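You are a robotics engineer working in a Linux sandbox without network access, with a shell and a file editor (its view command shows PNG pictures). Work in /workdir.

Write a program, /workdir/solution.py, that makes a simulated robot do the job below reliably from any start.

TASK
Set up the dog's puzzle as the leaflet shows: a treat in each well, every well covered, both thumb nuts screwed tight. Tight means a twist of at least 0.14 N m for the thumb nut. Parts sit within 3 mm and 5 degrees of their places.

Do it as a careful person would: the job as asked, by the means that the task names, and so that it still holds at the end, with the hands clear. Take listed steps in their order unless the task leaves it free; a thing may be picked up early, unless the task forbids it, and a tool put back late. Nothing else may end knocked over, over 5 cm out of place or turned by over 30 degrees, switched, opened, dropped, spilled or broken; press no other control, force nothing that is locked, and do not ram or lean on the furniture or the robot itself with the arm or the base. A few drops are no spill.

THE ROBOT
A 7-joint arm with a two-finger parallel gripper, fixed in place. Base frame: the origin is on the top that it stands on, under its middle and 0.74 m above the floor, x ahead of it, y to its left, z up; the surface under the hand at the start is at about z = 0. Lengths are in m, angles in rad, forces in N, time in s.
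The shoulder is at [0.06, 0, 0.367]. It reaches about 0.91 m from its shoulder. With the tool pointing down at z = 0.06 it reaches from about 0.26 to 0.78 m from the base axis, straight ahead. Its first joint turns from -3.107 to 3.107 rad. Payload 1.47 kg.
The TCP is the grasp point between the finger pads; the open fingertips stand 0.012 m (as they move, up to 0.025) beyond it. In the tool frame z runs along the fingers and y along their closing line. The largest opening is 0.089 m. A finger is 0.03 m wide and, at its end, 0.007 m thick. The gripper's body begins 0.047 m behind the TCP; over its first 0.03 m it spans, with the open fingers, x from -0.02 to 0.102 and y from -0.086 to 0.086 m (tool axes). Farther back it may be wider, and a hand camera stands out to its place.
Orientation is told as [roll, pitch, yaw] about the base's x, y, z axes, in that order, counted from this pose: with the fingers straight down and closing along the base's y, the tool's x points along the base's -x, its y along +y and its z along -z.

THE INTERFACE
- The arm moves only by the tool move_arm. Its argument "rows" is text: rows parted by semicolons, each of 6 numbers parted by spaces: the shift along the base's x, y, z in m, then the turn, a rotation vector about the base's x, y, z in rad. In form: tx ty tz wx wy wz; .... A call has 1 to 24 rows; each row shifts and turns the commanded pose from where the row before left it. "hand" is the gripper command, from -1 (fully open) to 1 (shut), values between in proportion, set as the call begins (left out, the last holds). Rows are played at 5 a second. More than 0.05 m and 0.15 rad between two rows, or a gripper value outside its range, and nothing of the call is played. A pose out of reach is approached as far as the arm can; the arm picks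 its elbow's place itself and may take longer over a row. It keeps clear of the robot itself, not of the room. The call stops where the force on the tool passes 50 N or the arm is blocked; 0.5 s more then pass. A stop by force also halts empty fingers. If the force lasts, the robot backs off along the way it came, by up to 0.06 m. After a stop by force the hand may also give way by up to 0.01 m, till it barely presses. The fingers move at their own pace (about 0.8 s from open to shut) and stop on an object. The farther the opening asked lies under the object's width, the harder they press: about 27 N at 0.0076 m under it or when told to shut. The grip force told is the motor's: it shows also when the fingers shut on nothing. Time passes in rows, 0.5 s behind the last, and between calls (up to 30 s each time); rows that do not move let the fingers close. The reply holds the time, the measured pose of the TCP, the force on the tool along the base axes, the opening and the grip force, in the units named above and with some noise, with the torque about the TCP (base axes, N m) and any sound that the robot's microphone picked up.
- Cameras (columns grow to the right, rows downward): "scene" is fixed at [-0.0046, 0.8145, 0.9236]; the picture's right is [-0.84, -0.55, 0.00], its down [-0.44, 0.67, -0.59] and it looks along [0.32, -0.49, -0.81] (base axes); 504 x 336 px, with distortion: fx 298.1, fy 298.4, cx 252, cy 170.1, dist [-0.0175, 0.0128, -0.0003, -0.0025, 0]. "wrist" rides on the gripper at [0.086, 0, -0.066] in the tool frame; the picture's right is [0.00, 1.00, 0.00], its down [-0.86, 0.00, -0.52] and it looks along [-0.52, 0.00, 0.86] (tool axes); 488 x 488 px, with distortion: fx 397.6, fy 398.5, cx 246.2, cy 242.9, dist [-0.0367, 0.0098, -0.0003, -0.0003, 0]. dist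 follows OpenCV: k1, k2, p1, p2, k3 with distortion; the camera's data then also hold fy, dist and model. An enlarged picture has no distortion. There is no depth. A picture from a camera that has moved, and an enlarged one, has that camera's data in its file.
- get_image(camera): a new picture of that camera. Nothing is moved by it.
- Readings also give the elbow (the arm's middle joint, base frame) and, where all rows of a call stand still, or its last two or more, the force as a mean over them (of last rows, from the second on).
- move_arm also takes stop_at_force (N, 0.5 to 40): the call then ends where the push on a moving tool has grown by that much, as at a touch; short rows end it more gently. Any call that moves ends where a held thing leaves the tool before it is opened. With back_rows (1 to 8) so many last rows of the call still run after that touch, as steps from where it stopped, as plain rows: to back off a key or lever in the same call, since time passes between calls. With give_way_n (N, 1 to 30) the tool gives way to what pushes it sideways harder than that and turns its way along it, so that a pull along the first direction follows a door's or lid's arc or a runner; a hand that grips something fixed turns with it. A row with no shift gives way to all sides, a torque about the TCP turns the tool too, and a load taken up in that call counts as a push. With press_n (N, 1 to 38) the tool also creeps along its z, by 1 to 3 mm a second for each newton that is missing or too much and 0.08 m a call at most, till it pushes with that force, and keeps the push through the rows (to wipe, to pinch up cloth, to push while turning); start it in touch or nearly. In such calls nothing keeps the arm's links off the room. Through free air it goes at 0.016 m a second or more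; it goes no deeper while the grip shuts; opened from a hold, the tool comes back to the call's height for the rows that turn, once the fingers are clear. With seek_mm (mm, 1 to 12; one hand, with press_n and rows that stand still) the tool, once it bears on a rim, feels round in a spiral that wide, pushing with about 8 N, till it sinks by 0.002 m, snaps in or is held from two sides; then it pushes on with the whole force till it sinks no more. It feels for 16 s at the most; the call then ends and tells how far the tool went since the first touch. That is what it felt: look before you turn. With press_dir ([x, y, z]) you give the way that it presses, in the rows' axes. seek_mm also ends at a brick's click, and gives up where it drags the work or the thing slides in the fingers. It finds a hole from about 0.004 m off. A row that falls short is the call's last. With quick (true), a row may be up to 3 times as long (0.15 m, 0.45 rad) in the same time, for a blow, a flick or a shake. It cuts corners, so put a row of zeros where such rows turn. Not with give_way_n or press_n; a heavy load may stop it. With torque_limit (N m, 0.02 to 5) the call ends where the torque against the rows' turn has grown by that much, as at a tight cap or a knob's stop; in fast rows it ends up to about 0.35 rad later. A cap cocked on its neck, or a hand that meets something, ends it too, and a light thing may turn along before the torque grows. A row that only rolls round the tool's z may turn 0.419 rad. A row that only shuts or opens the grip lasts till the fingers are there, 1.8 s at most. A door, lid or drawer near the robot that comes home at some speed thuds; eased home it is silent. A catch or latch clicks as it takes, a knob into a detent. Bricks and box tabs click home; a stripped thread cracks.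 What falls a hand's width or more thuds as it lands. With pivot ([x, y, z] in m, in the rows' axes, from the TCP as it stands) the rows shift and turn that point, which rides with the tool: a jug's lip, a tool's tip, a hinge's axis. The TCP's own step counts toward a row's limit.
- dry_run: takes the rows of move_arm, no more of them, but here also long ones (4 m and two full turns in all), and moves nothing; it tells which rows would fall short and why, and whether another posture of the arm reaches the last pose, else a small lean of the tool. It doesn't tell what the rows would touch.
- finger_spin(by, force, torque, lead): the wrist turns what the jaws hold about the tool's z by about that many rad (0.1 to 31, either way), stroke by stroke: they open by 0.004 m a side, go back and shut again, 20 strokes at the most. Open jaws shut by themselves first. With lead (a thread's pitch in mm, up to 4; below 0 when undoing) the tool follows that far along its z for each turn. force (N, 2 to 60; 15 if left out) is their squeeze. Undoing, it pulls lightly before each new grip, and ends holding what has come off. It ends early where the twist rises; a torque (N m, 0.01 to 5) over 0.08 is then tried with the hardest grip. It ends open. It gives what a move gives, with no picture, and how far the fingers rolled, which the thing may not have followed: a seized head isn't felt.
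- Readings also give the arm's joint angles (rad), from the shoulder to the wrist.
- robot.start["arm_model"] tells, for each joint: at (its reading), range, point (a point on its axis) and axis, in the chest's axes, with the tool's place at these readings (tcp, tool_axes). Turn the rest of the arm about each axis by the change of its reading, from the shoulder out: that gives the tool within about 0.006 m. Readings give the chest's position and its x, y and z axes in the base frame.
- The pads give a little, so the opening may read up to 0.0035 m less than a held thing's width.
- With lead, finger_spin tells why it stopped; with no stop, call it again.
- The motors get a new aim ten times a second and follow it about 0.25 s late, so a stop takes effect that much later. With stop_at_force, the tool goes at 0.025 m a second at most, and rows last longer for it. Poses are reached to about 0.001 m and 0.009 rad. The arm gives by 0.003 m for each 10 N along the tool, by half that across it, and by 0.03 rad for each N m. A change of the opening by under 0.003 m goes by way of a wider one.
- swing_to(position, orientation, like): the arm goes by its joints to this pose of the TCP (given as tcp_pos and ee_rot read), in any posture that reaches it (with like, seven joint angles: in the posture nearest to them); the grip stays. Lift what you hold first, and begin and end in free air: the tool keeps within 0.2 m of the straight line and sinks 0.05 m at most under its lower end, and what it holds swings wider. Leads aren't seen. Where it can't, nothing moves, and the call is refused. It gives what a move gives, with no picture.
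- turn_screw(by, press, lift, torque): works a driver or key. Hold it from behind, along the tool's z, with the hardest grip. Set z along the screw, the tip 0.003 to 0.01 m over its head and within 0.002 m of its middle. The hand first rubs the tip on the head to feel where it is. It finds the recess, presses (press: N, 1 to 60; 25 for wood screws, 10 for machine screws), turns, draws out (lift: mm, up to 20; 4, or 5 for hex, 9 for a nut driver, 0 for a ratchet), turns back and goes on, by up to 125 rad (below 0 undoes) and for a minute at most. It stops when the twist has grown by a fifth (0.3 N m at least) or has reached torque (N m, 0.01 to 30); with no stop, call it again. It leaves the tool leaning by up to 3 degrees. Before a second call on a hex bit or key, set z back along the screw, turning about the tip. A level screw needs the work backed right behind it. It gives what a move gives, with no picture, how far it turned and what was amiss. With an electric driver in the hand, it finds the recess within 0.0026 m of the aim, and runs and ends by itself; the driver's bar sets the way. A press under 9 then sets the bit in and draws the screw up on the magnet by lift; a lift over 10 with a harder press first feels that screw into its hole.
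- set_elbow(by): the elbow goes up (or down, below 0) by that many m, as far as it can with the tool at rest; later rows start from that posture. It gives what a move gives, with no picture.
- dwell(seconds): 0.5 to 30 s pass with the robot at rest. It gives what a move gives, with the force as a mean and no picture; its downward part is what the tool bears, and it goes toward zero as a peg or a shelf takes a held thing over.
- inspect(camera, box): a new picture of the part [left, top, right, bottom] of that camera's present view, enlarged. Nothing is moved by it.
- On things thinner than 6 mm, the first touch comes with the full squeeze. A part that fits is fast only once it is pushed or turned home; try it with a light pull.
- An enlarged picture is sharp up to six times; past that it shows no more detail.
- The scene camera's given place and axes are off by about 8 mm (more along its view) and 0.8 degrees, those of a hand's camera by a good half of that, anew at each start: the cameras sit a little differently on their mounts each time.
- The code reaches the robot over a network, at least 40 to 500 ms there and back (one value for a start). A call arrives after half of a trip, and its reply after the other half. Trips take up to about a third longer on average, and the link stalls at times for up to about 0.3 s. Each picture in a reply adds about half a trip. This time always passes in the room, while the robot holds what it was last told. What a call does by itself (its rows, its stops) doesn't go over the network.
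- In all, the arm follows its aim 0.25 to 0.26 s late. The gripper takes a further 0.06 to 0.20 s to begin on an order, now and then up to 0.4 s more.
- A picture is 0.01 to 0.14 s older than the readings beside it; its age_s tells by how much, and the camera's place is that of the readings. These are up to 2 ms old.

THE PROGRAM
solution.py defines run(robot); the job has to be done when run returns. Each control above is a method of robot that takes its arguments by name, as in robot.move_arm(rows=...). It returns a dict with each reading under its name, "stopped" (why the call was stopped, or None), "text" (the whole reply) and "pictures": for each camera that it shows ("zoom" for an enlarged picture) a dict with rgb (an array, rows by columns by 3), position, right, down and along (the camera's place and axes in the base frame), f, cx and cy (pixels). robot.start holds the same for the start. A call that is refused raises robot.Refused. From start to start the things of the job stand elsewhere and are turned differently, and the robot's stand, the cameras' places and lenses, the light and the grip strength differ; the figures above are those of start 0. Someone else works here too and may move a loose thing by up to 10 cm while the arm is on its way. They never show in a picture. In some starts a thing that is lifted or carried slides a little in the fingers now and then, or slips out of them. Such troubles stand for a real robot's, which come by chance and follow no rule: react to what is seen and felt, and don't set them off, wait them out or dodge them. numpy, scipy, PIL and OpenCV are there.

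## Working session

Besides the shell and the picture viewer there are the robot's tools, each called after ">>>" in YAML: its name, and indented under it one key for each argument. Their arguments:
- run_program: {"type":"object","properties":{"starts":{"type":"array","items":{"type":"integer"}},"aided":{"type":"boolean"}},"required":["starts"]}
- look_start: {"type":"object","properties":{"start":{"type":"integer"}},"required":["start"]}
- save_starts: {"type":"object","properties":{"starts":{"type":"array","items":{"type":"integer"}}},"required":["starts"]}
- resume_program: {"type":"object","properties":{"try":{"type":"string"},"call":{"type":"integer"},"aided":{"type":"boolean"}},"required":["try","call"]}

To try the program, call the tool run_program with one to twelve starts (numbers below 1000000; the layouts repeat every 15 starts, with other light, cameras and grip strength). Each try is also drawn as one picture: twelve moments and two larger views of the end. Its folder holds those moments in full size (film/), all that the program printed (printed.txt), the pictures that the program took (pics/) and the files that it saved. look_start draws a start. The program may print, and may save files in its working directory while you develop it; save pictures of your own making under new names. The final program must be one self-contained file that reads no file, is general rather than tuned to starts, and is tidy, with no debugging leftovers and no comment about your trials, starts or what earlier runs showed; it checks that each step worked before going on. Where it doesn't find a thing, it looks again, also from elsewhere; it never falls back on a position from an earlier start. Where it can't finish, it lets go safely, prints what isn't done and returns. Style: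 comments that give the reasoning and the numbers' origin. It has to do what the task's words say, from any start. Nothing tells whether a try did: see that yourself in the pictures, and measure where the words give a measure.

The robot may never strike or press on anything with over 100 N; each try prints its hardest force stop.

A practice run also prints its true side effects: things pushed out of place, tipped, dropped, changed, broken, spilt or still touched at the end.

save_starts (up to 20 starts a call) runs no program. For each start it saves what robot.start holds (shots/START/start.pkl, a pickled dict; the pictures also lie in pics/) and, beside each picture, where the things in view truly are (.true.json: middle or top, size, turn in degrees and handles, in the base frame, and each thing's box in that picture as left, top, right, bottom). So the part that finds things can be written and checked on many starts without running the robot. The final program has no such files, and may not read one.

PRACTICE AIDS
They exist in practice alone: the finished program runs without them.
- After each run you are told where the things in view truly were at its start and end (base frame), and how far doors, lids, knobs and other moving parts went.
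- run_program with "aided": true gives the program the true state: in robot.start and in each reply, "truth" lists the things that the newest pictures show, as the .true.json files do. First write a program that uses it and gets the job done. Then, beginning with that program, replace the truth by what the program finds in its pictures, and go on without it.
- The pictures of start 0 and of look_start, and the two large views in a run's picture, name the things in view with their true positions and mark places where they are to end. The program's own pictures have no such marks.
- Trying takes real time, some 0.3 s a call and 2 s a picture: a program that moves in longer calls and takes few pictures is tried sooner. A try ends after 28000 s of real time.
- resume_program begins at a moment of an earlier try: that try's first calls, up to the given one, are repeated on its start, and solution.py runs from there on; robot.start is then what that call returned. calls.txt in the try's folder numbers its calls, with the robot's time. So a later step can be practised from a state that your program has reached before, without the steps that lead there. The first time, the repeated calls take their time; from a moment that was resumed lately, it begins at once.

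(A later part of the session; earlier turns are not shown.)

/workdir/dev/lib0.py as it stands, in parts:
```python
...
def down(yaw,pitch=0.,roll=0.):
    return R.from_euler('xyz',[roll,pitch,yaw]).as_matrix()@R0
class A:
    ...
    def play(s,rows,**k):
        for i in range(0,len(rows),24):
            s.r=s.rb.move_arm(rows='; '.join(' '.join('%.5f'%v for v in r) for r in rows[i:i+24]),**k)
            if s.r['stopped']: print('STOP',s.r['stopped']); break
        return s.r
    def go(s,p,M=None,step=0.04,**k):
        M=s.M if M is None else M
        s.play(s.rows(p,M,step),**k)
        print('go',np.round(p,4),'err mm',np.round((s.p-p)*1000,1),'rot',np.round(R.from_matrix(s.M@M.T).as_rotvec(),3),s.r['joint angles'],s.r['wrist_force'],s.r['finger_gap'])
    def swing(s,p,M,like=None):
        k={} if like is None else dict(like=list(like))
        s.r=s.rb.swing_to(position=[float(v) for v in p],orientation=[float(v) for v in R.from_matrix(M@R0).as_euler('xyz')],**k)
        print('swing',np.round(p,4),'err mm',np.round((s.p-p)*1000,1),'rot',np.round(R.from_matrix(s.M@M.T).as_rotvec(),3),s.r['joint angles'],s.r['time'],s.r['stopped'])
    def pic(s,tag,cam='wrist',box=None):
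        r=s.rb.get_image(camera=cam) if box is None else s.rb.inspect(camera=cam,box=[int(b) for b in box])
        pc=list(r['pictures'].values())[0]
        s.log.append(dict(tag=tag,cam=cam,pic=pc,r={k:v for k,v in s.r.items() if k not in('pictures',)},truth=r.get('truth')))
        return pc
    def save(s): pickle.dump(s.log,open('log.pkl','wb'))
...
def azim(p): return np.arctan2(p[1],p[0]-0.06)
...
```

```bash
cd /workdir; ls runs/005_start1; head -12 runs/005_start1/printed.txt; cat > dev/mont.py <<'EOF'
import cv2,numpy as np
def mont(ims,cols,path,size=None,labels=None,rgb=True):
    ims=[np.ascontiguousarray(i) for i in ims]
    if size: ims=[cv2.resize(i,(size,int(size*i.shape[0]/i.shape[1])),interpolation=cv2.INTER_AREA if size<i.shape[1] else cv2.INTER_CUBIC) for i in ims]
    ims=[np.dstack([i]*3) if i.ndim==2 else i.copy() for i in ims]
    H=max(i.shape[0] for i in ims);W=max(i.shape[1] for i in ims)
    ims=[np.pad(i,((0,H-i.shape[0]),(0,W-i.shape[1]),(0,0))) for i in ims]
    if labels is not None:
        for i,l in zip(ims,labels): cv2.putText(i,str(l),(4,16),0,0.5,(255,255,0),1,cv2.LINE_AA)
    while len(ims)%cols: ims.append(ims[0]*0)
    m=np.vstack([np.hstack(ims[i:i+cols]) for i in range(0,len(ims),cols)])
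    cv2.imwrite(path,m[:,:,::-1] if rgb else m)
EOF
python3 -c "
import sys; sys.path.insert(0,'dev')
from mont import *; import pickle
L=pickle.load(open('runs/005_start1/log.pkl','rb'))
mont([l['pic']['rgb'][::-1,::-1] for l in L if l['tag']=='leaf'],2,'my/a.png',size=600)
mont([l['pic']['rgb'] for l in L if l['tag']=='board'],3,'my/b.png')
mont([l['pic']['rgb'] for l in L if l['tag'] not in('board','leaf','boardz')],5,'my/c.png',size=330)
"
```

```text
calls.txt
film
film.png
log.pkl
pics
printed.txt
solution.py
swing [ 0.4058 -0.2065  0.2614] err mm [-0.  -0.2 -0.5] rot [0.001 0.004 0.001] [-0.511, -0.133, -0.026, 2.388, -0.007, 0.89, 0.003] 4.8 None
go [ 0.4058 -0.2065  0.2614] err mm [0.4 0.5 0.7] rot [ 0.    -0.006 -0.001] [-0.511, -0.141, -0.028, 2.395, -0.002, 0.883, 0.002] [-0.4, 0.5, 0.3] 0.0889
go [ 0.3067 -0.1473  0.2456] err mm [-1.3  0.3 -0.1] rot [ 0.001 -0.002 -0.   ] [-0.222, -1.075, -0.616, 3.163, -0.902, 0.597, 0.525] [0.5, -0.8, -0.4] 0.0889
go [ 0.4382 -0.2258  0.2067] err mm [ 1.3 -1.5  0.1] rot [-0.005  0.001  0.004] [0.34, 0.478, -0.972, 1.988, 0.38, 1.213, -0.297] [0.6, -0.3, -1.0] 0.0889
go [ 0.3877 -0.1204  0.2357] err mm [-0.6  1.5 -0.2] rot [-0.005  0.002  0.002] [0.562, -0.433, -0.902, 2.59, -0.449, 0.881, -0.658] [-0.3, 0.5, 0.2] 0.0889
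go [ 0.3088 -0.1818  0.2456] err mm [-0.  -0.4  0. ] rot [0.002 0.003 0.002] [0.187, -0.984, -1.189, 2.765, -0.513, 0.883, -1.121] [-0.5, -0.6, -0.4] 0.0889
go [ 0.3703 -0.1852  0.1929] err mm [1.  0.1 0.2] rot [-0.001 -0.002 -0.006] [0.278, -0.18, -0.833, 2.608, -0.218, 0.667, 0.171] [0.5, 1.0, -0.3] 0.0889
go [ 0.3147 -0.2298  0.2357] err mm [-0.5 -0.4  0.4] rot [-0.005 -0.006  0.001] [-0.093, -0.37, -0.646, 2.621, -0.298, 0.834, 1.333] [0.0, -1.1, 1.1] 0.0889
go [ 0.3411 -0.1335  0.2456] err mm [-0.1 -0.1  1.1] rot [0.003 0.001 0.001] [-0.079, -0.384, -0.059, 2.704, -0.627, 0.997, 2.096] [-0.7, -0.5, -0.2] 0.0889
go [ 0.3006 -0.2812  0.2067] err mm [-1.5 -0.3 -0.1] rot [-0.001  0.003  0.002] [0.012, 0.005, -0.995, 2.395, 0.278, 0.963, 0.67] [0.0, 1.0, 0.5] 0.0889
go [ 0.4 -0.2  0.2] err mm [ 1.4 -0.2  0. ] rot [0.001 0.005 0.001] [0.213, -0.044, -0.744, 2.482, -0.047, 0.698, 0.044] [0.1, -0.5, -0.3] 0.0889
go [ 0.5563 -0.2462  0.1191] err mm [ 0.4  0.9 -0.6] rot [ 0.002 -0.001  0.006] [-0.14, 0.609, -0.346, 1.881, 0.307, 0.703, -1.677] [-0.3, -0.5, 0.1] 0.0889
```

View /workdir/my/a.png

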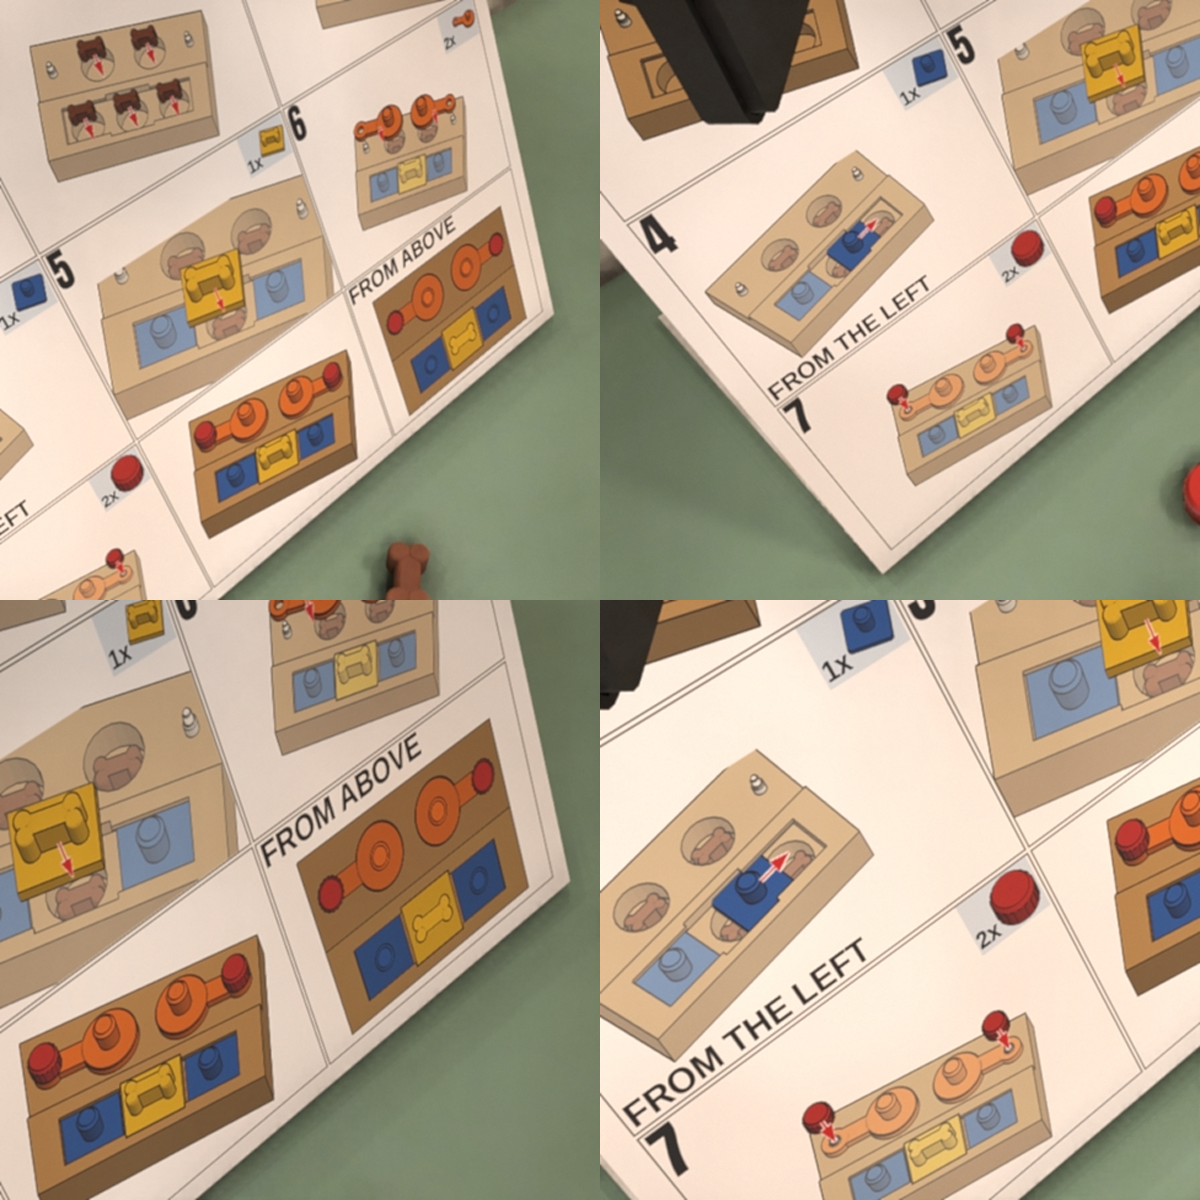

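View /workdir/my/b.png

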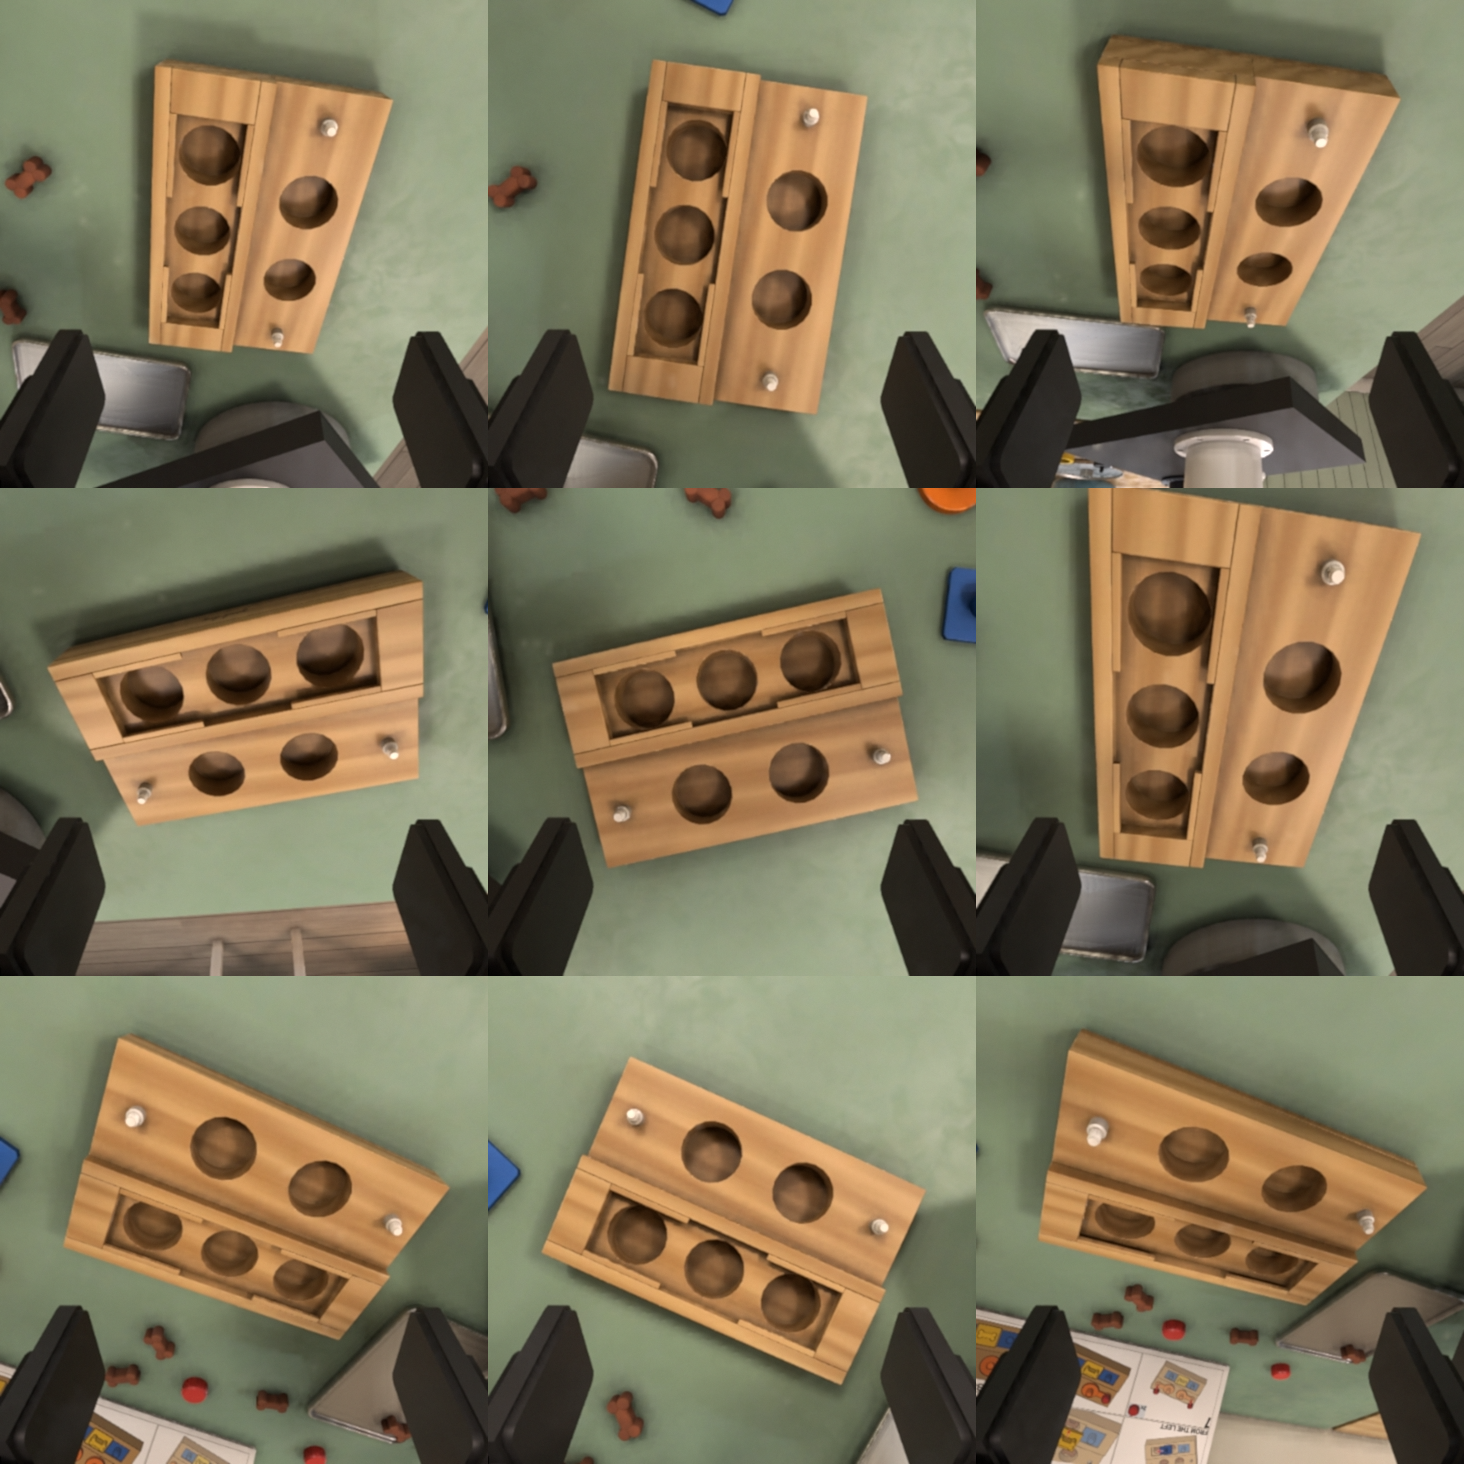

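View /workdir/my/c.png

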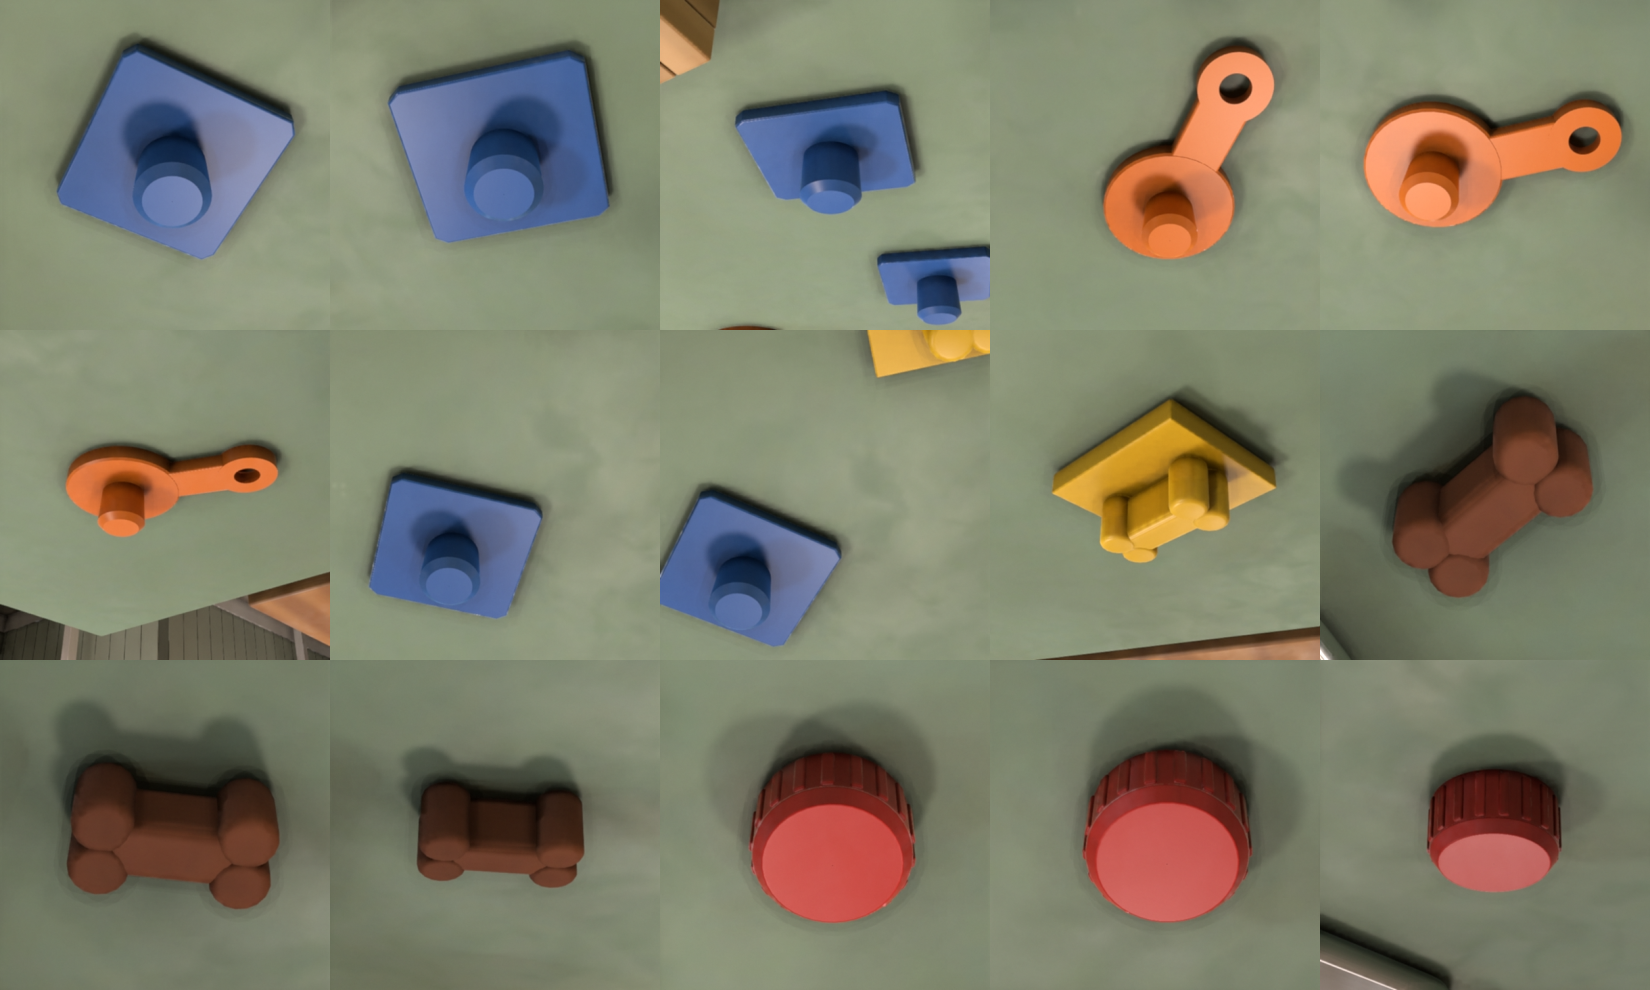

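```bash
cd /workdir; python3 -c "
import sys; sys.path.insert(0,'dev')
from mont import *; import pickle
L=pickle.load(open('runs/005_start1/log.pkl','rb'))
Z=[l['pic']['rgb'] for l in L if l['tag']=='boardz']
mont([Z[i] for i in (7,9,10,12,13,24)],3,'my/a.png',labels=(7,9,10,12,13,24))
print(L[5]['pic'].keys(), {k:v for k,v in L[5]['pic'].items() if k!='rgb'})
print({k:v for k,v in L[4]['pic'].items() if k!='rgb'})
"
```

```text
dict_keys(['position', 'right', 'down', 'along', 'f', 'cx', 'cy', 'age_s', 'rgb']) {'position': array([ 0.4804, -0.2505,  0.3283]), 'right': array([-0.513 , -0.8585, -0.0023]), 'down': array([-0.7371,  0.439 ,  0.5138]), 'along': array([-0.4399,  0.2653, -0.8579]), 'f': 870.4, 'cx': 457.5, 'cy': 361.2, 'age_s': 0.128}
{'position': array([ 0.4804, -0.2505,  0.3284]), 'right': array([-0.5129, -0.8585, -0.0023]), 'down': array([-0.7372,  0.4391,  0.5135]), 'along': array([-0.4398,  0.2651, -0.8581]), 'f': 397.6, 'cx': 246.2, 'cy': 242.9, 'fy': 398.5, 'dist': array([-0.0367,  0.0098, -0.0003, -0.0003,  0.    ]), 'model': 'radial', 'age_s': 0.138}
```

View /workdir/my/a.png

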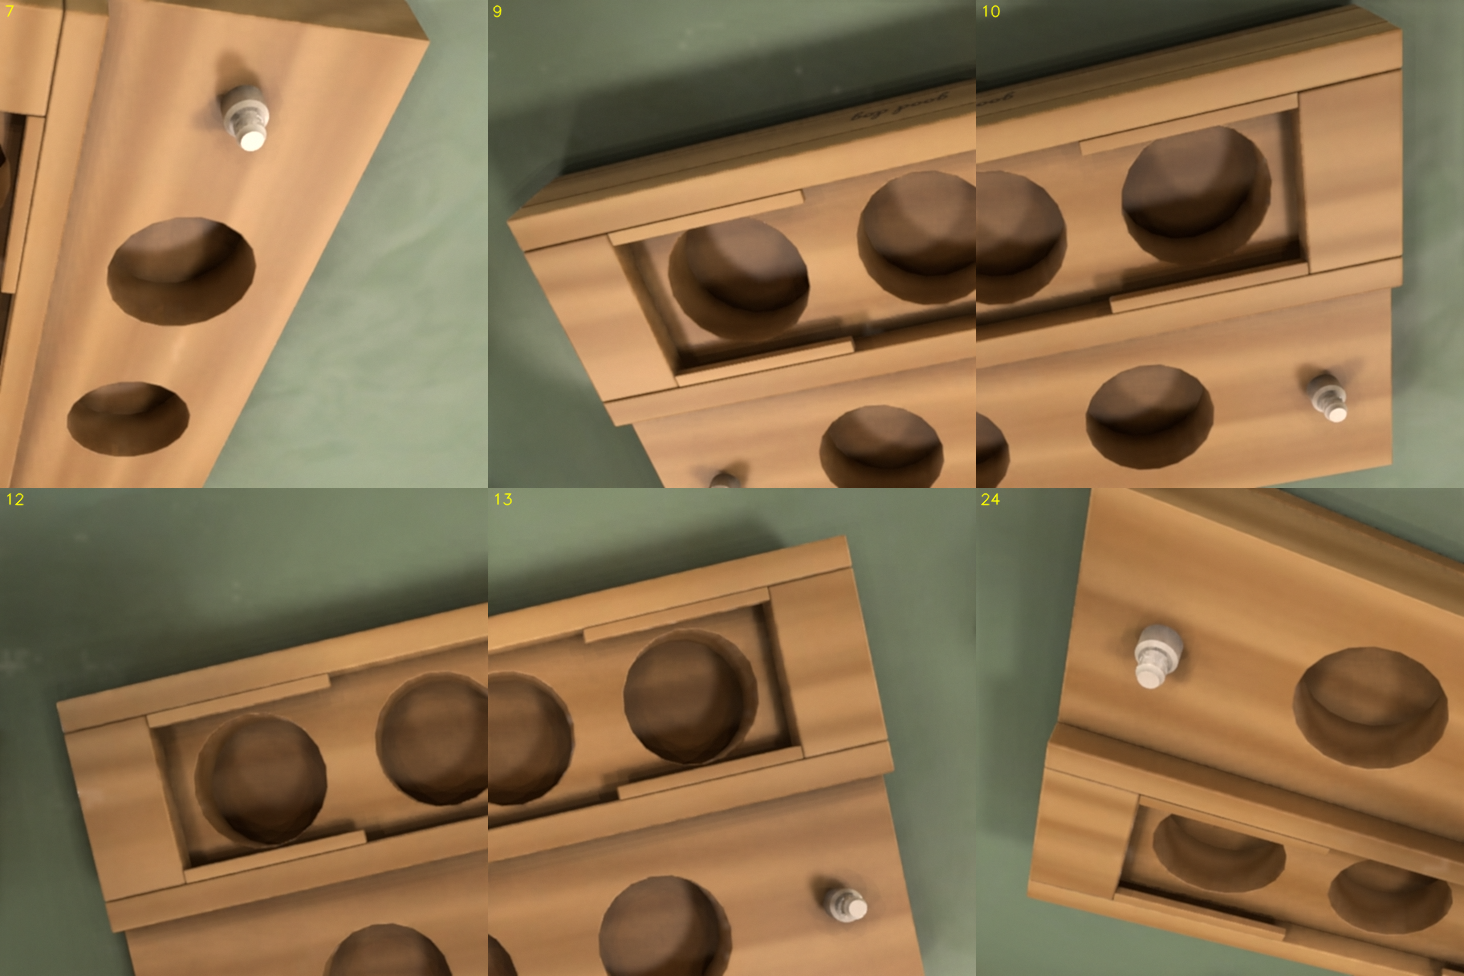

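```bash
cd /workdir; cat > dev/geo.py <<'EOF'
import numpy as np, cv2, pickle, sys
from scipy.spatial.transform import Rotation as R
from scipy.optimize import least_squares
from scipy import ndimage as ndi
sys.path.insert(0,'dev')
from mont import mont
def campose(pc,he):
    C=np.array([pc['right'],pc['down'],pc['along']]).T
    U,_,V=np.linalg.svd(C); C=U@V
    return np.array(pc['position'])+C@he[:3], C@R.from_rotvec(he[3:6]).as_matrix()
def proj(pc,he,X):
    p,C=campose(pc,he); c=(X-p)@C
    x=c[:,0]/c[:,2]; y=c[:,1]/c[:,2]
    if 'dist' in pc:
        k1,k2,p1,p2,k3=pc['dist']; r2=x*x+y*y; g=1+k1*r2+k2*r2*r2
        x,y=x*g+2*p1*x*y+p2*(r2+2*x*x), y*g+p1*(r2+2*y*y)+2*p2*x*y
    o=he[6] if len(he)>6 else 0
    return np.c_[pc['f']*x+pc['cx']+o,pc.get('fy',pc['f'])*y+pc['cy']+o]
def rectify(pc,he,b,z,half=(0.14,0.095),res=0.00025):
    u,v=np.meshgrid(np.arange(-half[0],half[0],res),np.arange(half[1],-half[1],-res))
    c,s=np.cos(b[2]),np.sin(b[2])
    X=np.c_[(b[0]+c*u-s*v).ravel(),(b[1]+s*u+c*v).ravel(),np.full(u.size,z)]
    m=proj(pc,he,X).astype(np.float32).reshape(*u.shape,2)
    return cv2.remap(pc['rgb'],m[...,0],m[...,1],cv2.INTER_LINEAR)
EOF
python3 -c "
import sys; sys.path.insert(0,'dev')
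from geo import *
L=pickle.load(open('runs/005_start1/log.pkl','rb'))
B=[l['pic'] for l in L if l['tag']=='board']
ims=[]
for i in (4,7):
    im=rectify(B[i],np.zeros(6),[0.333,-0.163,np.radians(141)],0.035,res=0.0004)
    for k in range(-12,13,2): cv2.line(im,(int(350+k*25),0),(int(350+k*25),475),(255,255,255) if k==0 else (0,0,255),1)
    for k in range(-8,9,2): cv2.line(im,(0,int(237.5+k*25)),(700,int(237.5+k*25)),(255,255,255) if k==0 else (0,0,255),1)
    ims.append(im)
mont(ims,2,'my/a.png')
"
```

```text
(no output)
```

View /workdir/my/a.png

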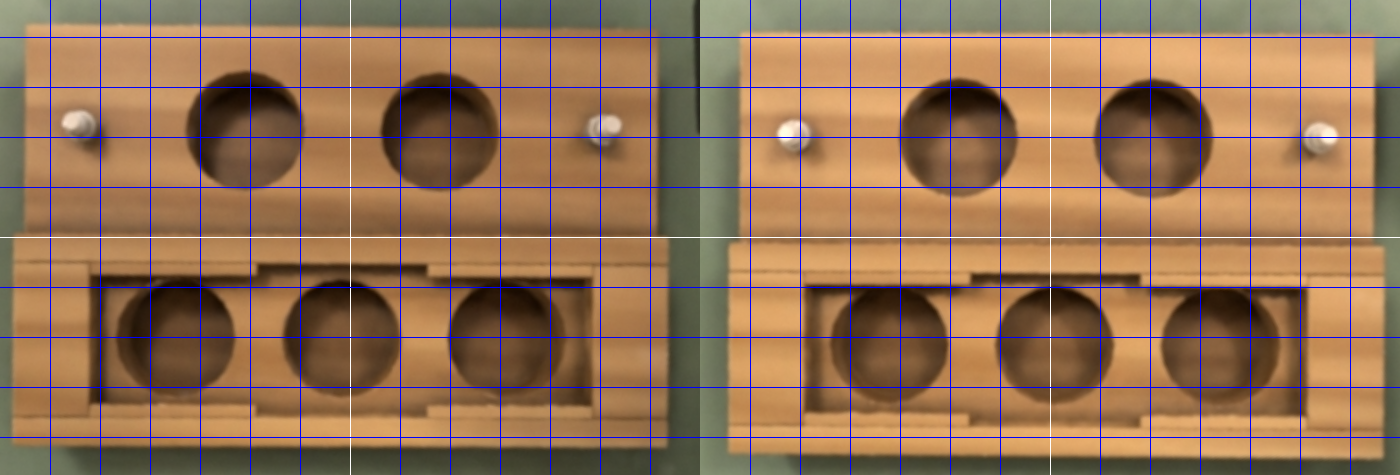

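```bash
cd /workdir; cat > dev/ba_board.py <<'EOF'
from geo import *
L=pickle.load(open('runs/005_start1/log.pkl','rb'))
P=[l['pic'] for l in L if l['tag'] in('boardz',)]
G0=dict(bx=0.333,by=-0.163,yaw=np.radians(141),zl=0.028,zf=0.028,zt=0.038,r=0.024,u2=0.04,v2=0.042,u3=0.068,v3=-0.042,us=0.107,vs=0.042,zs=0.05,rs=0.003,
  hu=0.13,hv=0.085,vstep=-0.001,uend=0.099,lipin=0.026,lipout=0.031,ulip=0.034,h0=0,h1=0,h2=0,h3=0,h4=0,h5=0,h6=0)
fixed={'hv'}
names=[k for k in G0 if k not in fixed]
def curves(g):
    out=[]
    def circ(n,u,v,z,r,k=32,pol=0):
        t=np.linspace(0,2*np.pi,k,endpoint=False)
        out.append((n,np.c_[u+r*np.cos(t),v+r*np.sin(t),np.full(k,z)],np.c_[-np.sin(t),np.cos(t),0*t],pol))
    def line(n,a,b,k=10,pol=0):
        t=np.linspace(0.08,0.92,k)[:,None]; a=np.array(a);b=np.array(b)
        out.append((n,a+(b-a)*t,np.tile((b-a)/np.linalg.norm(b-a),(k,1)),pol))
    for s in(-1,1):
        circ('w2',s*g['u2'],g['v2'],g['zl'],g['r'])
        circ('stud',s*g['us'],g['vs'],g['zs'],g['rs'],16)
        line('endl',[s*g['hu'],0.015,g['zl']],[s*g['hu'],g['hv'],g['zl']])
        line('endh',[s*g['hu'],-0.003,g['zt']],[s*g['hu'],-g['hv'],g['zt']])
        line('cend',[s*g['uend'],g['v3']-0.024,g['zt']],[s*g['uend'],g['v3']+0.024,g['zt']])
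        for q in(-1,1):
            line('lipin',[s*g['ulip'],g['v3']+q*g['lipin'],g['zt']],[s*g['uend'],g['v3']+q*g['lipin'],g['zt']])
            line('lipend',[s*g['ulip'],g['v3']+q*(g['lipin']+0.001),g['zt']],[s*g['ulip'],g['v3']+q*(g['lipout']-0.001),g['zt']],4)
        line('gap',[-0.032,g['v3']+s*g['lipout'],g['zt']],[0.032,g['v3']+s*g['lipout'],g['zt']])
    for s in(-1,0,1): circ('w3',s*g['u3'],g['v3'],g['zf'],g['r'])
    line('back',[-0.13,g['hv'],g['zl']],[0.13,g['hv'],g['zl']],30)
    line('front',[-0.13,-g['hv'],g['zt']],[0.13,-g['hv'],g['zt']],30)
    line('step',[-0.13,g['vstep'],g['zt']],[0.13,g['vstep'],g['zt']],30)
    return out
def model(x):
    g=dict(G0); g.update(zip(names,x)); cs=curves(g)
    X=np.vstack([c[1] for c in cs]);T=np.vstack([c[2] for c in cs])
    Q=R.from_euler('z',g['yaw']).as_matrix()
    return X@Q.T+[g['bx'],g['by'],0],T@Q.T,np.array([g['h%d'%i] for i in range(7)]),np.concatenate([[c[0]]*len(c[1]) for c in cs])
x=np.array([G0[k] for k in names],float)
grays=[ndi.gaussian_filter(np.log(p['rgb'].astype(float)+10),(1,1,0)) for p in P]
for it,rad in enumerate([22,16,12,8,6,5,4,3,3]):
    X,T,he,tag=model(x); obs=[]
    for pc,im in zip(P,grays):
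        a=proj(pc,he,X); t=proj(pc,he,X+T*1e-4)-a; t/=np.linalg.norm(t,axis=1)[:,None]; n=np.c_[t[:,1],-t[:,0]]
        s=np.arange(-rad-1,rad+1.01,0.25); q=a[:,None]+s[None,:,None]*n[:,None]
        v=np.stack([ndi.map_coordinates(im[...,c],[q[...,1],q[...,0]],order=1,mode='nearest') for c in range(3)],-1)
        d=np.linalg.norm(v[:,8:]-v[:,:-8],axis=2); k=d.argmax(1); ok=(d.max(1)>0.08)&(k>0)&(k<d.shape[1]-1)&(a.min(1)>rad)&(a.max(1)<488-rad)
        if it<4: ok&=np.isin(tag,['w2','w3','endl','endh','back','front'])
        obs.append((ok,a+s[k+4][:,None]*n,n))
    def res(x):
        X,T,he,_=model(x)
        return np.r_[np.concatenate([((proj(pc,he,X[ok])-o[ok])*n[ok]).sum(1) for pc,(ok,o,n) in zip(P,obs)]),(x-np.array([G0[k] for k in names]))*np.array([1 if k=='h6' else 100 for k in names])]
    s=least_squares(res,x,loss='cauchy',f_scale=max(0.4,rad/6),x_scale=1e-3); x=s.x
    print(it,np.median(np.abs(s.fun)),len(s.fun))
print({k:round(v*1000,2) for k,v in zip(names,x)}, np.degrees(x[2]))
X,T,he,tag=model(x); np.save('my/he1.npy',he)
ims=[]
for i in (7,9,10,12,13,24):
    im=P[i]['rgb'].copy()
    for p in proj(P[i],he,X): cv2.circle(im,tuple((p*16).astype(int).tolist()),16,(0,255,255),-1,cv2.LINE_AA,4)
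    ims.append(im)
mont(ims,3,'my/a.png')
EOF
time PYTHONPATH=dev python3 dev/ba_board.py
```

```text
Traceback (most recent call last):
  File "/workdir/dev/ba_board.py", line 1, in <module>
    from geo import *
  File "/workdir/dev/geo.py", line 1, in <module>
    import numpy as np, cv2, pickle, sys
ModuleNotFoundError: No module named 'cv2'

real	0m0.179s
user	0m0.238s
sys	0m0.032s
```

View /workdir/my/a.png

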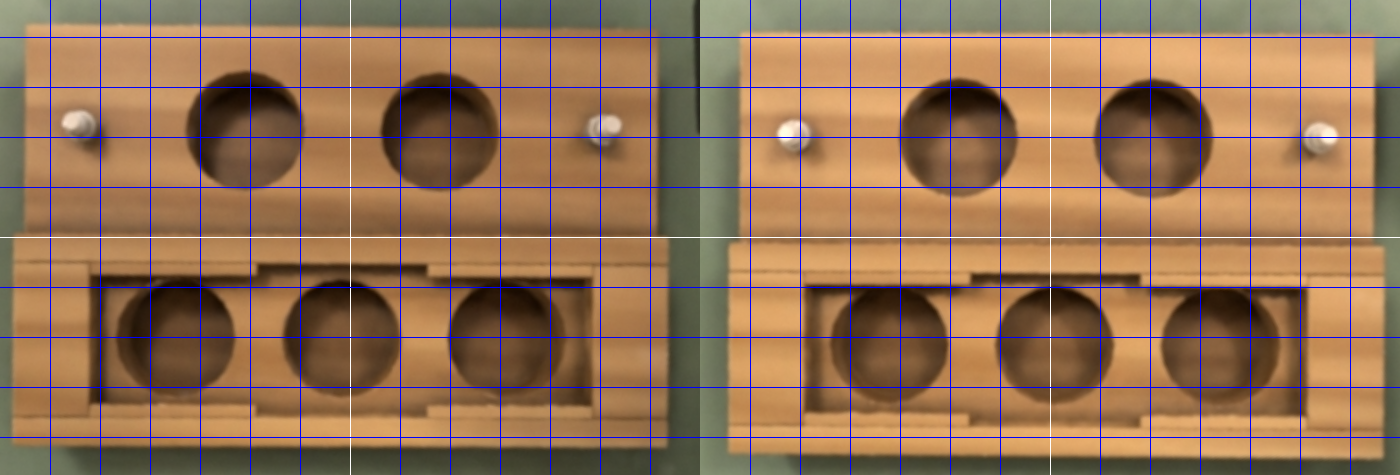

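```bash
cd /workdir; time python3 dev/ba_board.py
```

```text
0 0.4764516199025888 2817
1 0.34973042357753015 2924
2 0.29596392043243774 3022
3 0.29283882169009107 3061
4 0.3590678920100148 5083
5 0.2847657897853504 5120
6 0.26694135738061714 5137
7 0.27202868256126883 5179
8 0.2565007274553127 5179
{'bx': np.float64(334.01), 'by': np.float64(-163.59), 'yaw': np.float64(2456.86), 'zl': np.float64(31.36), 'zf': np.float64(31.26), 'zt': np.float64(42.07), 'r': np.float64(24.29), 'u2': np.float64(40.01), 'v2': np.float64(42.02), 'u3': np.float64(68.07), 'v3': np.float64(-43.04), 'us': np.float64(105.03), 'vs': np.float64(42.0), 'zs': np.float64(49.52), 'rs': np.float64(3.06), 'hu': np.float64(129.97), 'vstep': np.float64(-1.13), 'uend': np.float64(100.0), 'lipin': np.float64(25.66), 'lipout': np.float64(30.5), 'ulip': np.float64(33.98), 'h0': np.float64(1.16), 'h1': np.float64(-2.84), 'h2': np.float64(-4.9), 'h3': np.float64(-1.63), 'h4': np.float64(-13.11), 'h5': np.float64(-1.1), 'h6': np.float64(-758.23)} 140.7679429779018
real	0m14.486s
user	0m19.405s
sys	0m1.351s
```

View /workdir/my/a.png

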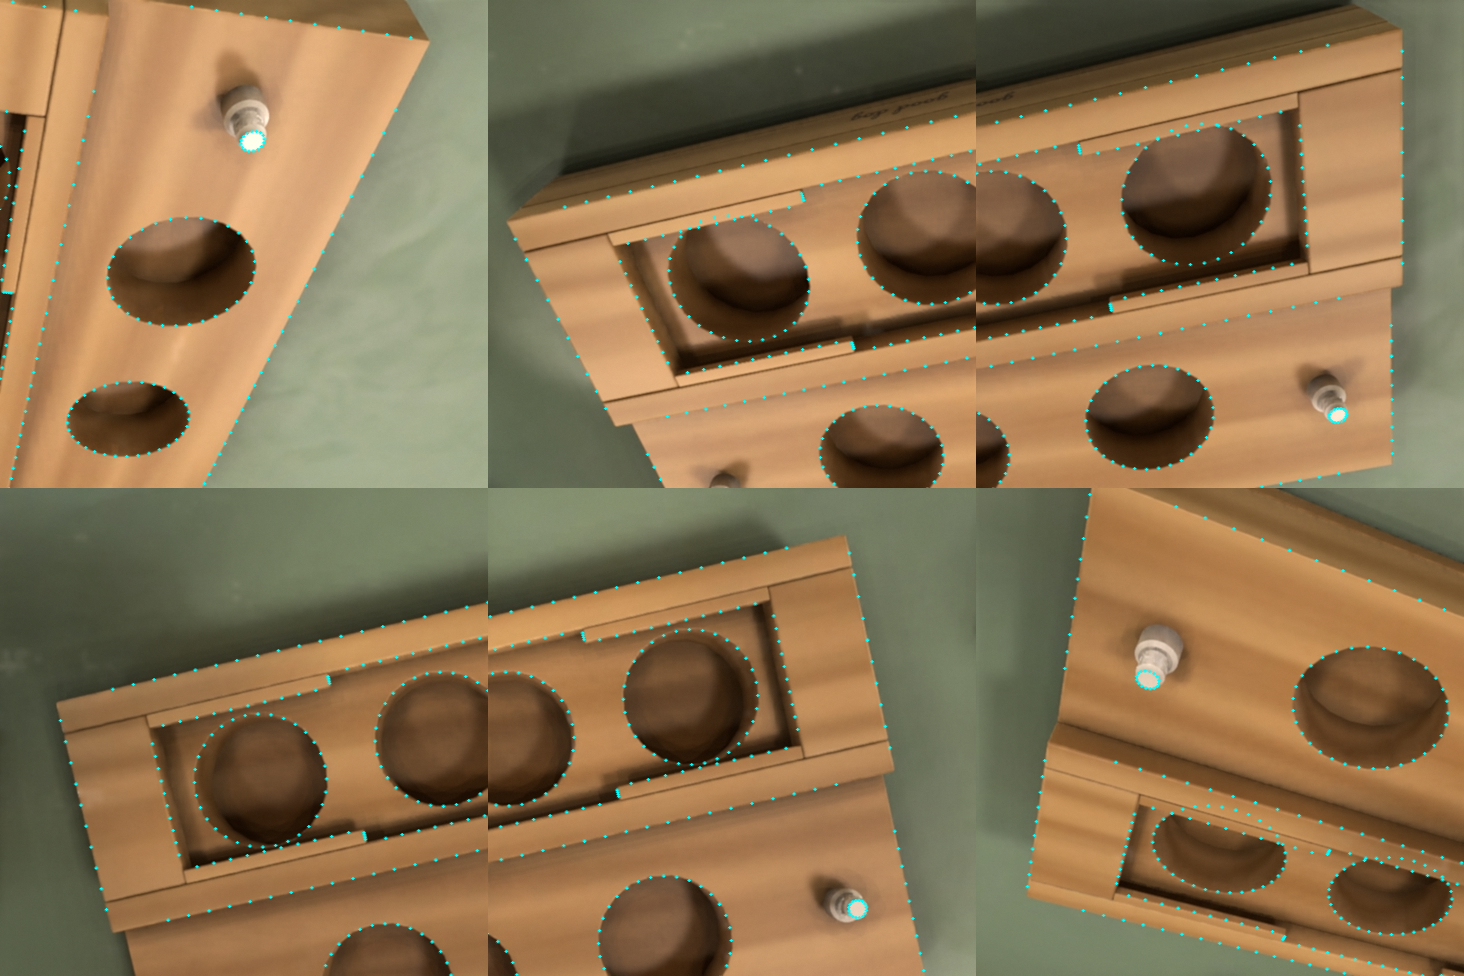

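```bash
cd /workdir; cat > dev/e2.py <<'EOF'
def run(robot):
    a=A(robot); np.set_printoptions(precision=2,suppress=True,linewidth=200)
    p=np.array([0.2,-0.45,0.2]); az=azim(p)
    sc=robot.start['pictures']['scene']
    def px(X):
        c=np.array([sc['right'],sc['down'],sc['along']])@(X-sc['position']); return np.array([sc['f']*c[0]/c[2]+sc['cx'],sc['f']*c[1]/c[2]+sc['cy']])
    d=p-sc['position']; yaw=np.arctan2(d[1],d[0])
    M=down(yaw); a.swing(p,M,like=[az,0,0,2,0,1,0])
    cp,cM=p.copy(),M.copy()
    def mv(p,M,tag,zero=0,**k):
        nonlocal cp,cM
        d=p-cp; w=R.from_matrix(M@cM.T).as_rotvec(); n=int(max(1,np.ceil(np.linalg.norm(d)/0.04),np.ceil(np.linalg.norm(w)/0.13)))
        t=a.r['time']; a.play([np.r_[d,w]/n]*n+[np.zeros(6)]*zero,**k); cp,cM=p.copy(),M.copy(); rep(tag+' %.1fs'%(a.r['time']-t))
    def rep(tag): print(tag,(a.p-cp)*1000,R.from_matrix(a.M@cM.T).as_rotvec()*1000,a.r['finger_gap'],a.r['grasp_force'],a.r.get('mean force'),a.r['wrist_force'])
    for h in (-1,0,0.4,1):
        mv(p,M,'hand %s'%h,zero=3,hand=h)
        c=px(p+[0,0,0.07]); a.pic('hand','scene',[c[0]-75,c[1]-50,c[0]+75,c[1]+50]); a.pic('fing')
    mv(p,down(yaw+1.57),'turn'); a.pic('hand','scene',[c[0]-75,c[1]-50,c[0]+75,c[1]+50])
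    for dp in ([0.1,0,-0.1],[0.001,0,0],[0.001,0,0],[-0.001,0,0],[0,0.0005,0],[0,0.0005,0],[0,0,-0.01],[0,0,0.01]):
        mv(cp+dp,cM,str(dp))
        a.r=robot.dwell(seconds=1); rep('   dwell')
    for h in (-1,-0.5,0,0.25,0.5,0.75,1):
        q=np.array([0.34,-0.5,0.035]); a.play([np.zeros(6)],hand=h); a.go(q,down(az+np.pi)); a.r=robot.dwell(seconds=0.5)
        a.play([np.array([0,0,-0.002,0,0,0])]*14,stop_at_force=3); z=a.p[2]; f=a.r['wrist_force']
        a.r=robot.dwell(seconds=0.5)
        print('touch',h,a.r['finger_gap'],z,f,a.p,a.p[2],a.r['mean force'])
        a.play([np.array([0,0,0.015,0,0,0])]); print('  up',a.p[2])
    a.go(np.array([0.3,-0.45,0.25])); a.pic('plate','scene',[0,80,180,260])
    a.save()
EOF
cat dev/lib0.py dev/e2.py > solution.py
```

```text
(no output)
```

>>> run_program:
  starts: [8]
  aided: true

```text
start 8: the program ran to its end; ended at 90 s after 75 calls; force stops 0; side effects: none; picture: runs/006_start8/film.png
truly, at the start (base frame, m): puzzle board middle [0.325, -0.278, 0.025], turned -91.0 degrees; bone treat middle [0.304, -0.065, 0.012], turned -159.0 degrees; bone treat middle [0.103, -0.228, 0.008], turned 119.0 degrees; bone treat middle [0.466, 0.096, 0.008], turned -117.0 degrees; bone treat middle [0.385, 0.001, 0.012], turned -78.0 degrees; bone treat middle [0.452, -0.168, 0.008], turned -78.0 degrees; puzzle slider middle [0.473, -0.327, 0.014], turned 63.0 degrees; swing cover middle [0.063, -0.491, 0.015], turned -2.0 degrees; puzzle slider middle [0.231, -0.592, 0.014], turned 176.0 degrees; swing cover middle [0.426, -0.639, 0.015], turned -18.0 degrees; bone block middle [0.574, -0.532, 0.016], turned 5.0 degrees; thumb nut middle [0.459, -0.005, 0.008], turned 162.0 degrees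; thumb nut middle [0.288, 0.088, 0.008], turned -5.0 degrees; dog puzzle leaflet middle [0.624, -0.25, 0.133], turned -90.0 degrees; treat tray middle [0.305, -0.05, 0.005], turned -90.0 degrees
truly, at the end (base frame, m): puzzle board middle [0.325, -0.278, 0.025], turned -91.0 degrees; bone treat middle [0.304, -0.065, 0.012], turned -159.0 degrees; bone treat middle [0.103, -0.228, 0.008], turned 119.0 degrees; bone treat middle [0.466, 0.096, 0.008], turned -117.0 degrees; bone treat middle [0.385, 0.001, 0.012], turned -78.0 degrees; bone treat middle [0.452, -0.168, 0.008], turned -78.0 degrees; puzzle slider middle [0.473, -0.327, 0.014], turned 63.0 degrees; swing cover middle [0.063, -0.491, 0.015], turned -2.0 degrees; puzzle slider middle [0.231, -0.592, 0.014], turned 176.0 degrees; swing cover middle [0.426, -0.639, 0.015], turned -18.0 degrees; bone block middle [0.574, -0.532, 0.016], turned 5.0 degrees; thumb nut middle [0.459, -0.005, 0.008], turned 162.0 degrees; thumb nut middle [0.288, 0.088, 0.008], turned -5.0 degrees; dog puzzle leaflet middle [0.624, -0.25, 0.133], turned -90.0 degrees
0.04] err mm [-0.3  0.8 -0.9] rot [ 0.  0. -0.] [-0.677, 0.88, -0.415, 1.742, 0.55, 0.641, -0.138] [-0.7, 1.4, -0.3] 0.0668
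STOP stopped in row 9: the force on the tool changed by as much as was asked; the commanded pose now lies on the row's line, as far along as the tool got
touch -0.5 0.0668 0.0196 [-0.3, -0.4, 1.4] [ 0.34 -0.5   0.02] 0.0197 [-0.04, 0.0, -0.2]
  up 0.0342
go [ 0.34 -0.5   0.04] err mm [ 0.6 -0.2  0.7] rot [ 0.  0. -0.] [-0.679, 0.88, -0.415, 1.738, 0.546, 0.644, -0.134] [-0.5, -0.1, 0.0] 0.0448
STOP stopped in row 8: the force on the tool changed by as much as was asked; the commanded pose now lies on the row's line, as far along as the tool got
touch 0 0.0448 0.024 [0.1, 0.4, 1.4] [ 0.34 -0.5   0.02] 0.024 [0.12, 0.09, 0.43]
  up 0.0385
go [ 0.34 -0.5   0.04] err mm [ 0.5 -0.1  0.2] rot [ 0.  0. -0.] [-0.681, 0.88, -0.414, 1.737, 0.543, 0.644, -0.133] [0.5, -1.7, 0.0] 0.0335
STOP stopped in row 7: the force on the tool changed by as much as was asked; the commanded pose now lies on the row's line, as far along as the tool got
touch 0.25 0.0335 0.0246 [0.3, -0.5, 0.5] [ 0.34 -0.5   0.02] 0.0246 [-0.36, 0.24, 0.22]
  up 0.0397
go [ 0.34 -0.5   0.04] err mm [ 0.3 -0.6  0.3] rot [ 0.  0. -0.] [-0.684, 0.88, -0.412, 1.737, 0.541, 0.646, -0.133] [-0.1, 0.2, 0.0] 0.0216
STOP stopped in row 7: the force on the tool changed by as much as was asked; the commanded pose now lies on the row's line, as far along as the tool got
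touch 0.5 0.0216 0.0253 [0.3, 0.6, 0.8] [ 0.34 -0.5   0.03] 0.0253 [-0.3, -0.03, 0.33]
  up 0.0402
go [ 0.34 -0.5   0.04] err mm [-0.6  0.5  0.1] rot [-0.    0.01  0.  ] [-0.681, 0.876, -0.414, 1.744, 0.536, 0.637, -0.133] [0.7, 0.0, 0.0] 0.0108
STOP stopped in row 7: the force on the tool changed by as much as was asked; the commanded pose now lies on the row's line, as far along as the tool got
touch 0.75 0.0108 0.0251 [-0.2, 1.3, -0.5] [ 0.34 -0.5   0.03] 0.0251 [-0.03, 0.11, 0.06]
  up 0.0404
go [ 0.34 -0.5   0.04] err mm [-0.3 -1.1  0.4] rot [-0.  0.  0.] [-0.682, 0.878, -0.412, 1.738, 0.532, 0.639, -0.133] [0.8, -0.7, 0.7] 0.0001
STOP stopped in row 6: the force on the tool changed by as much as was asked; the commanded pose now lies on the row's line, as far along as the tool got
touch 1 0.0001 0.0244 [0.1, -0.2, 0.5] [ 0.34 -0.5   0.02] 0.0244 [-0.14, 0.07, -0.22]
  up 0.0389
go [ 0.3  -0.45  0.25] err mm [ 0.1 -1.6  0.4] rot [-0. -0.  0.] [-0.459, 0.274, -0.665, 1.995, 0.202, 0.937, 0.038] [-0.4, -0.2, -0.3] 0.0001
```

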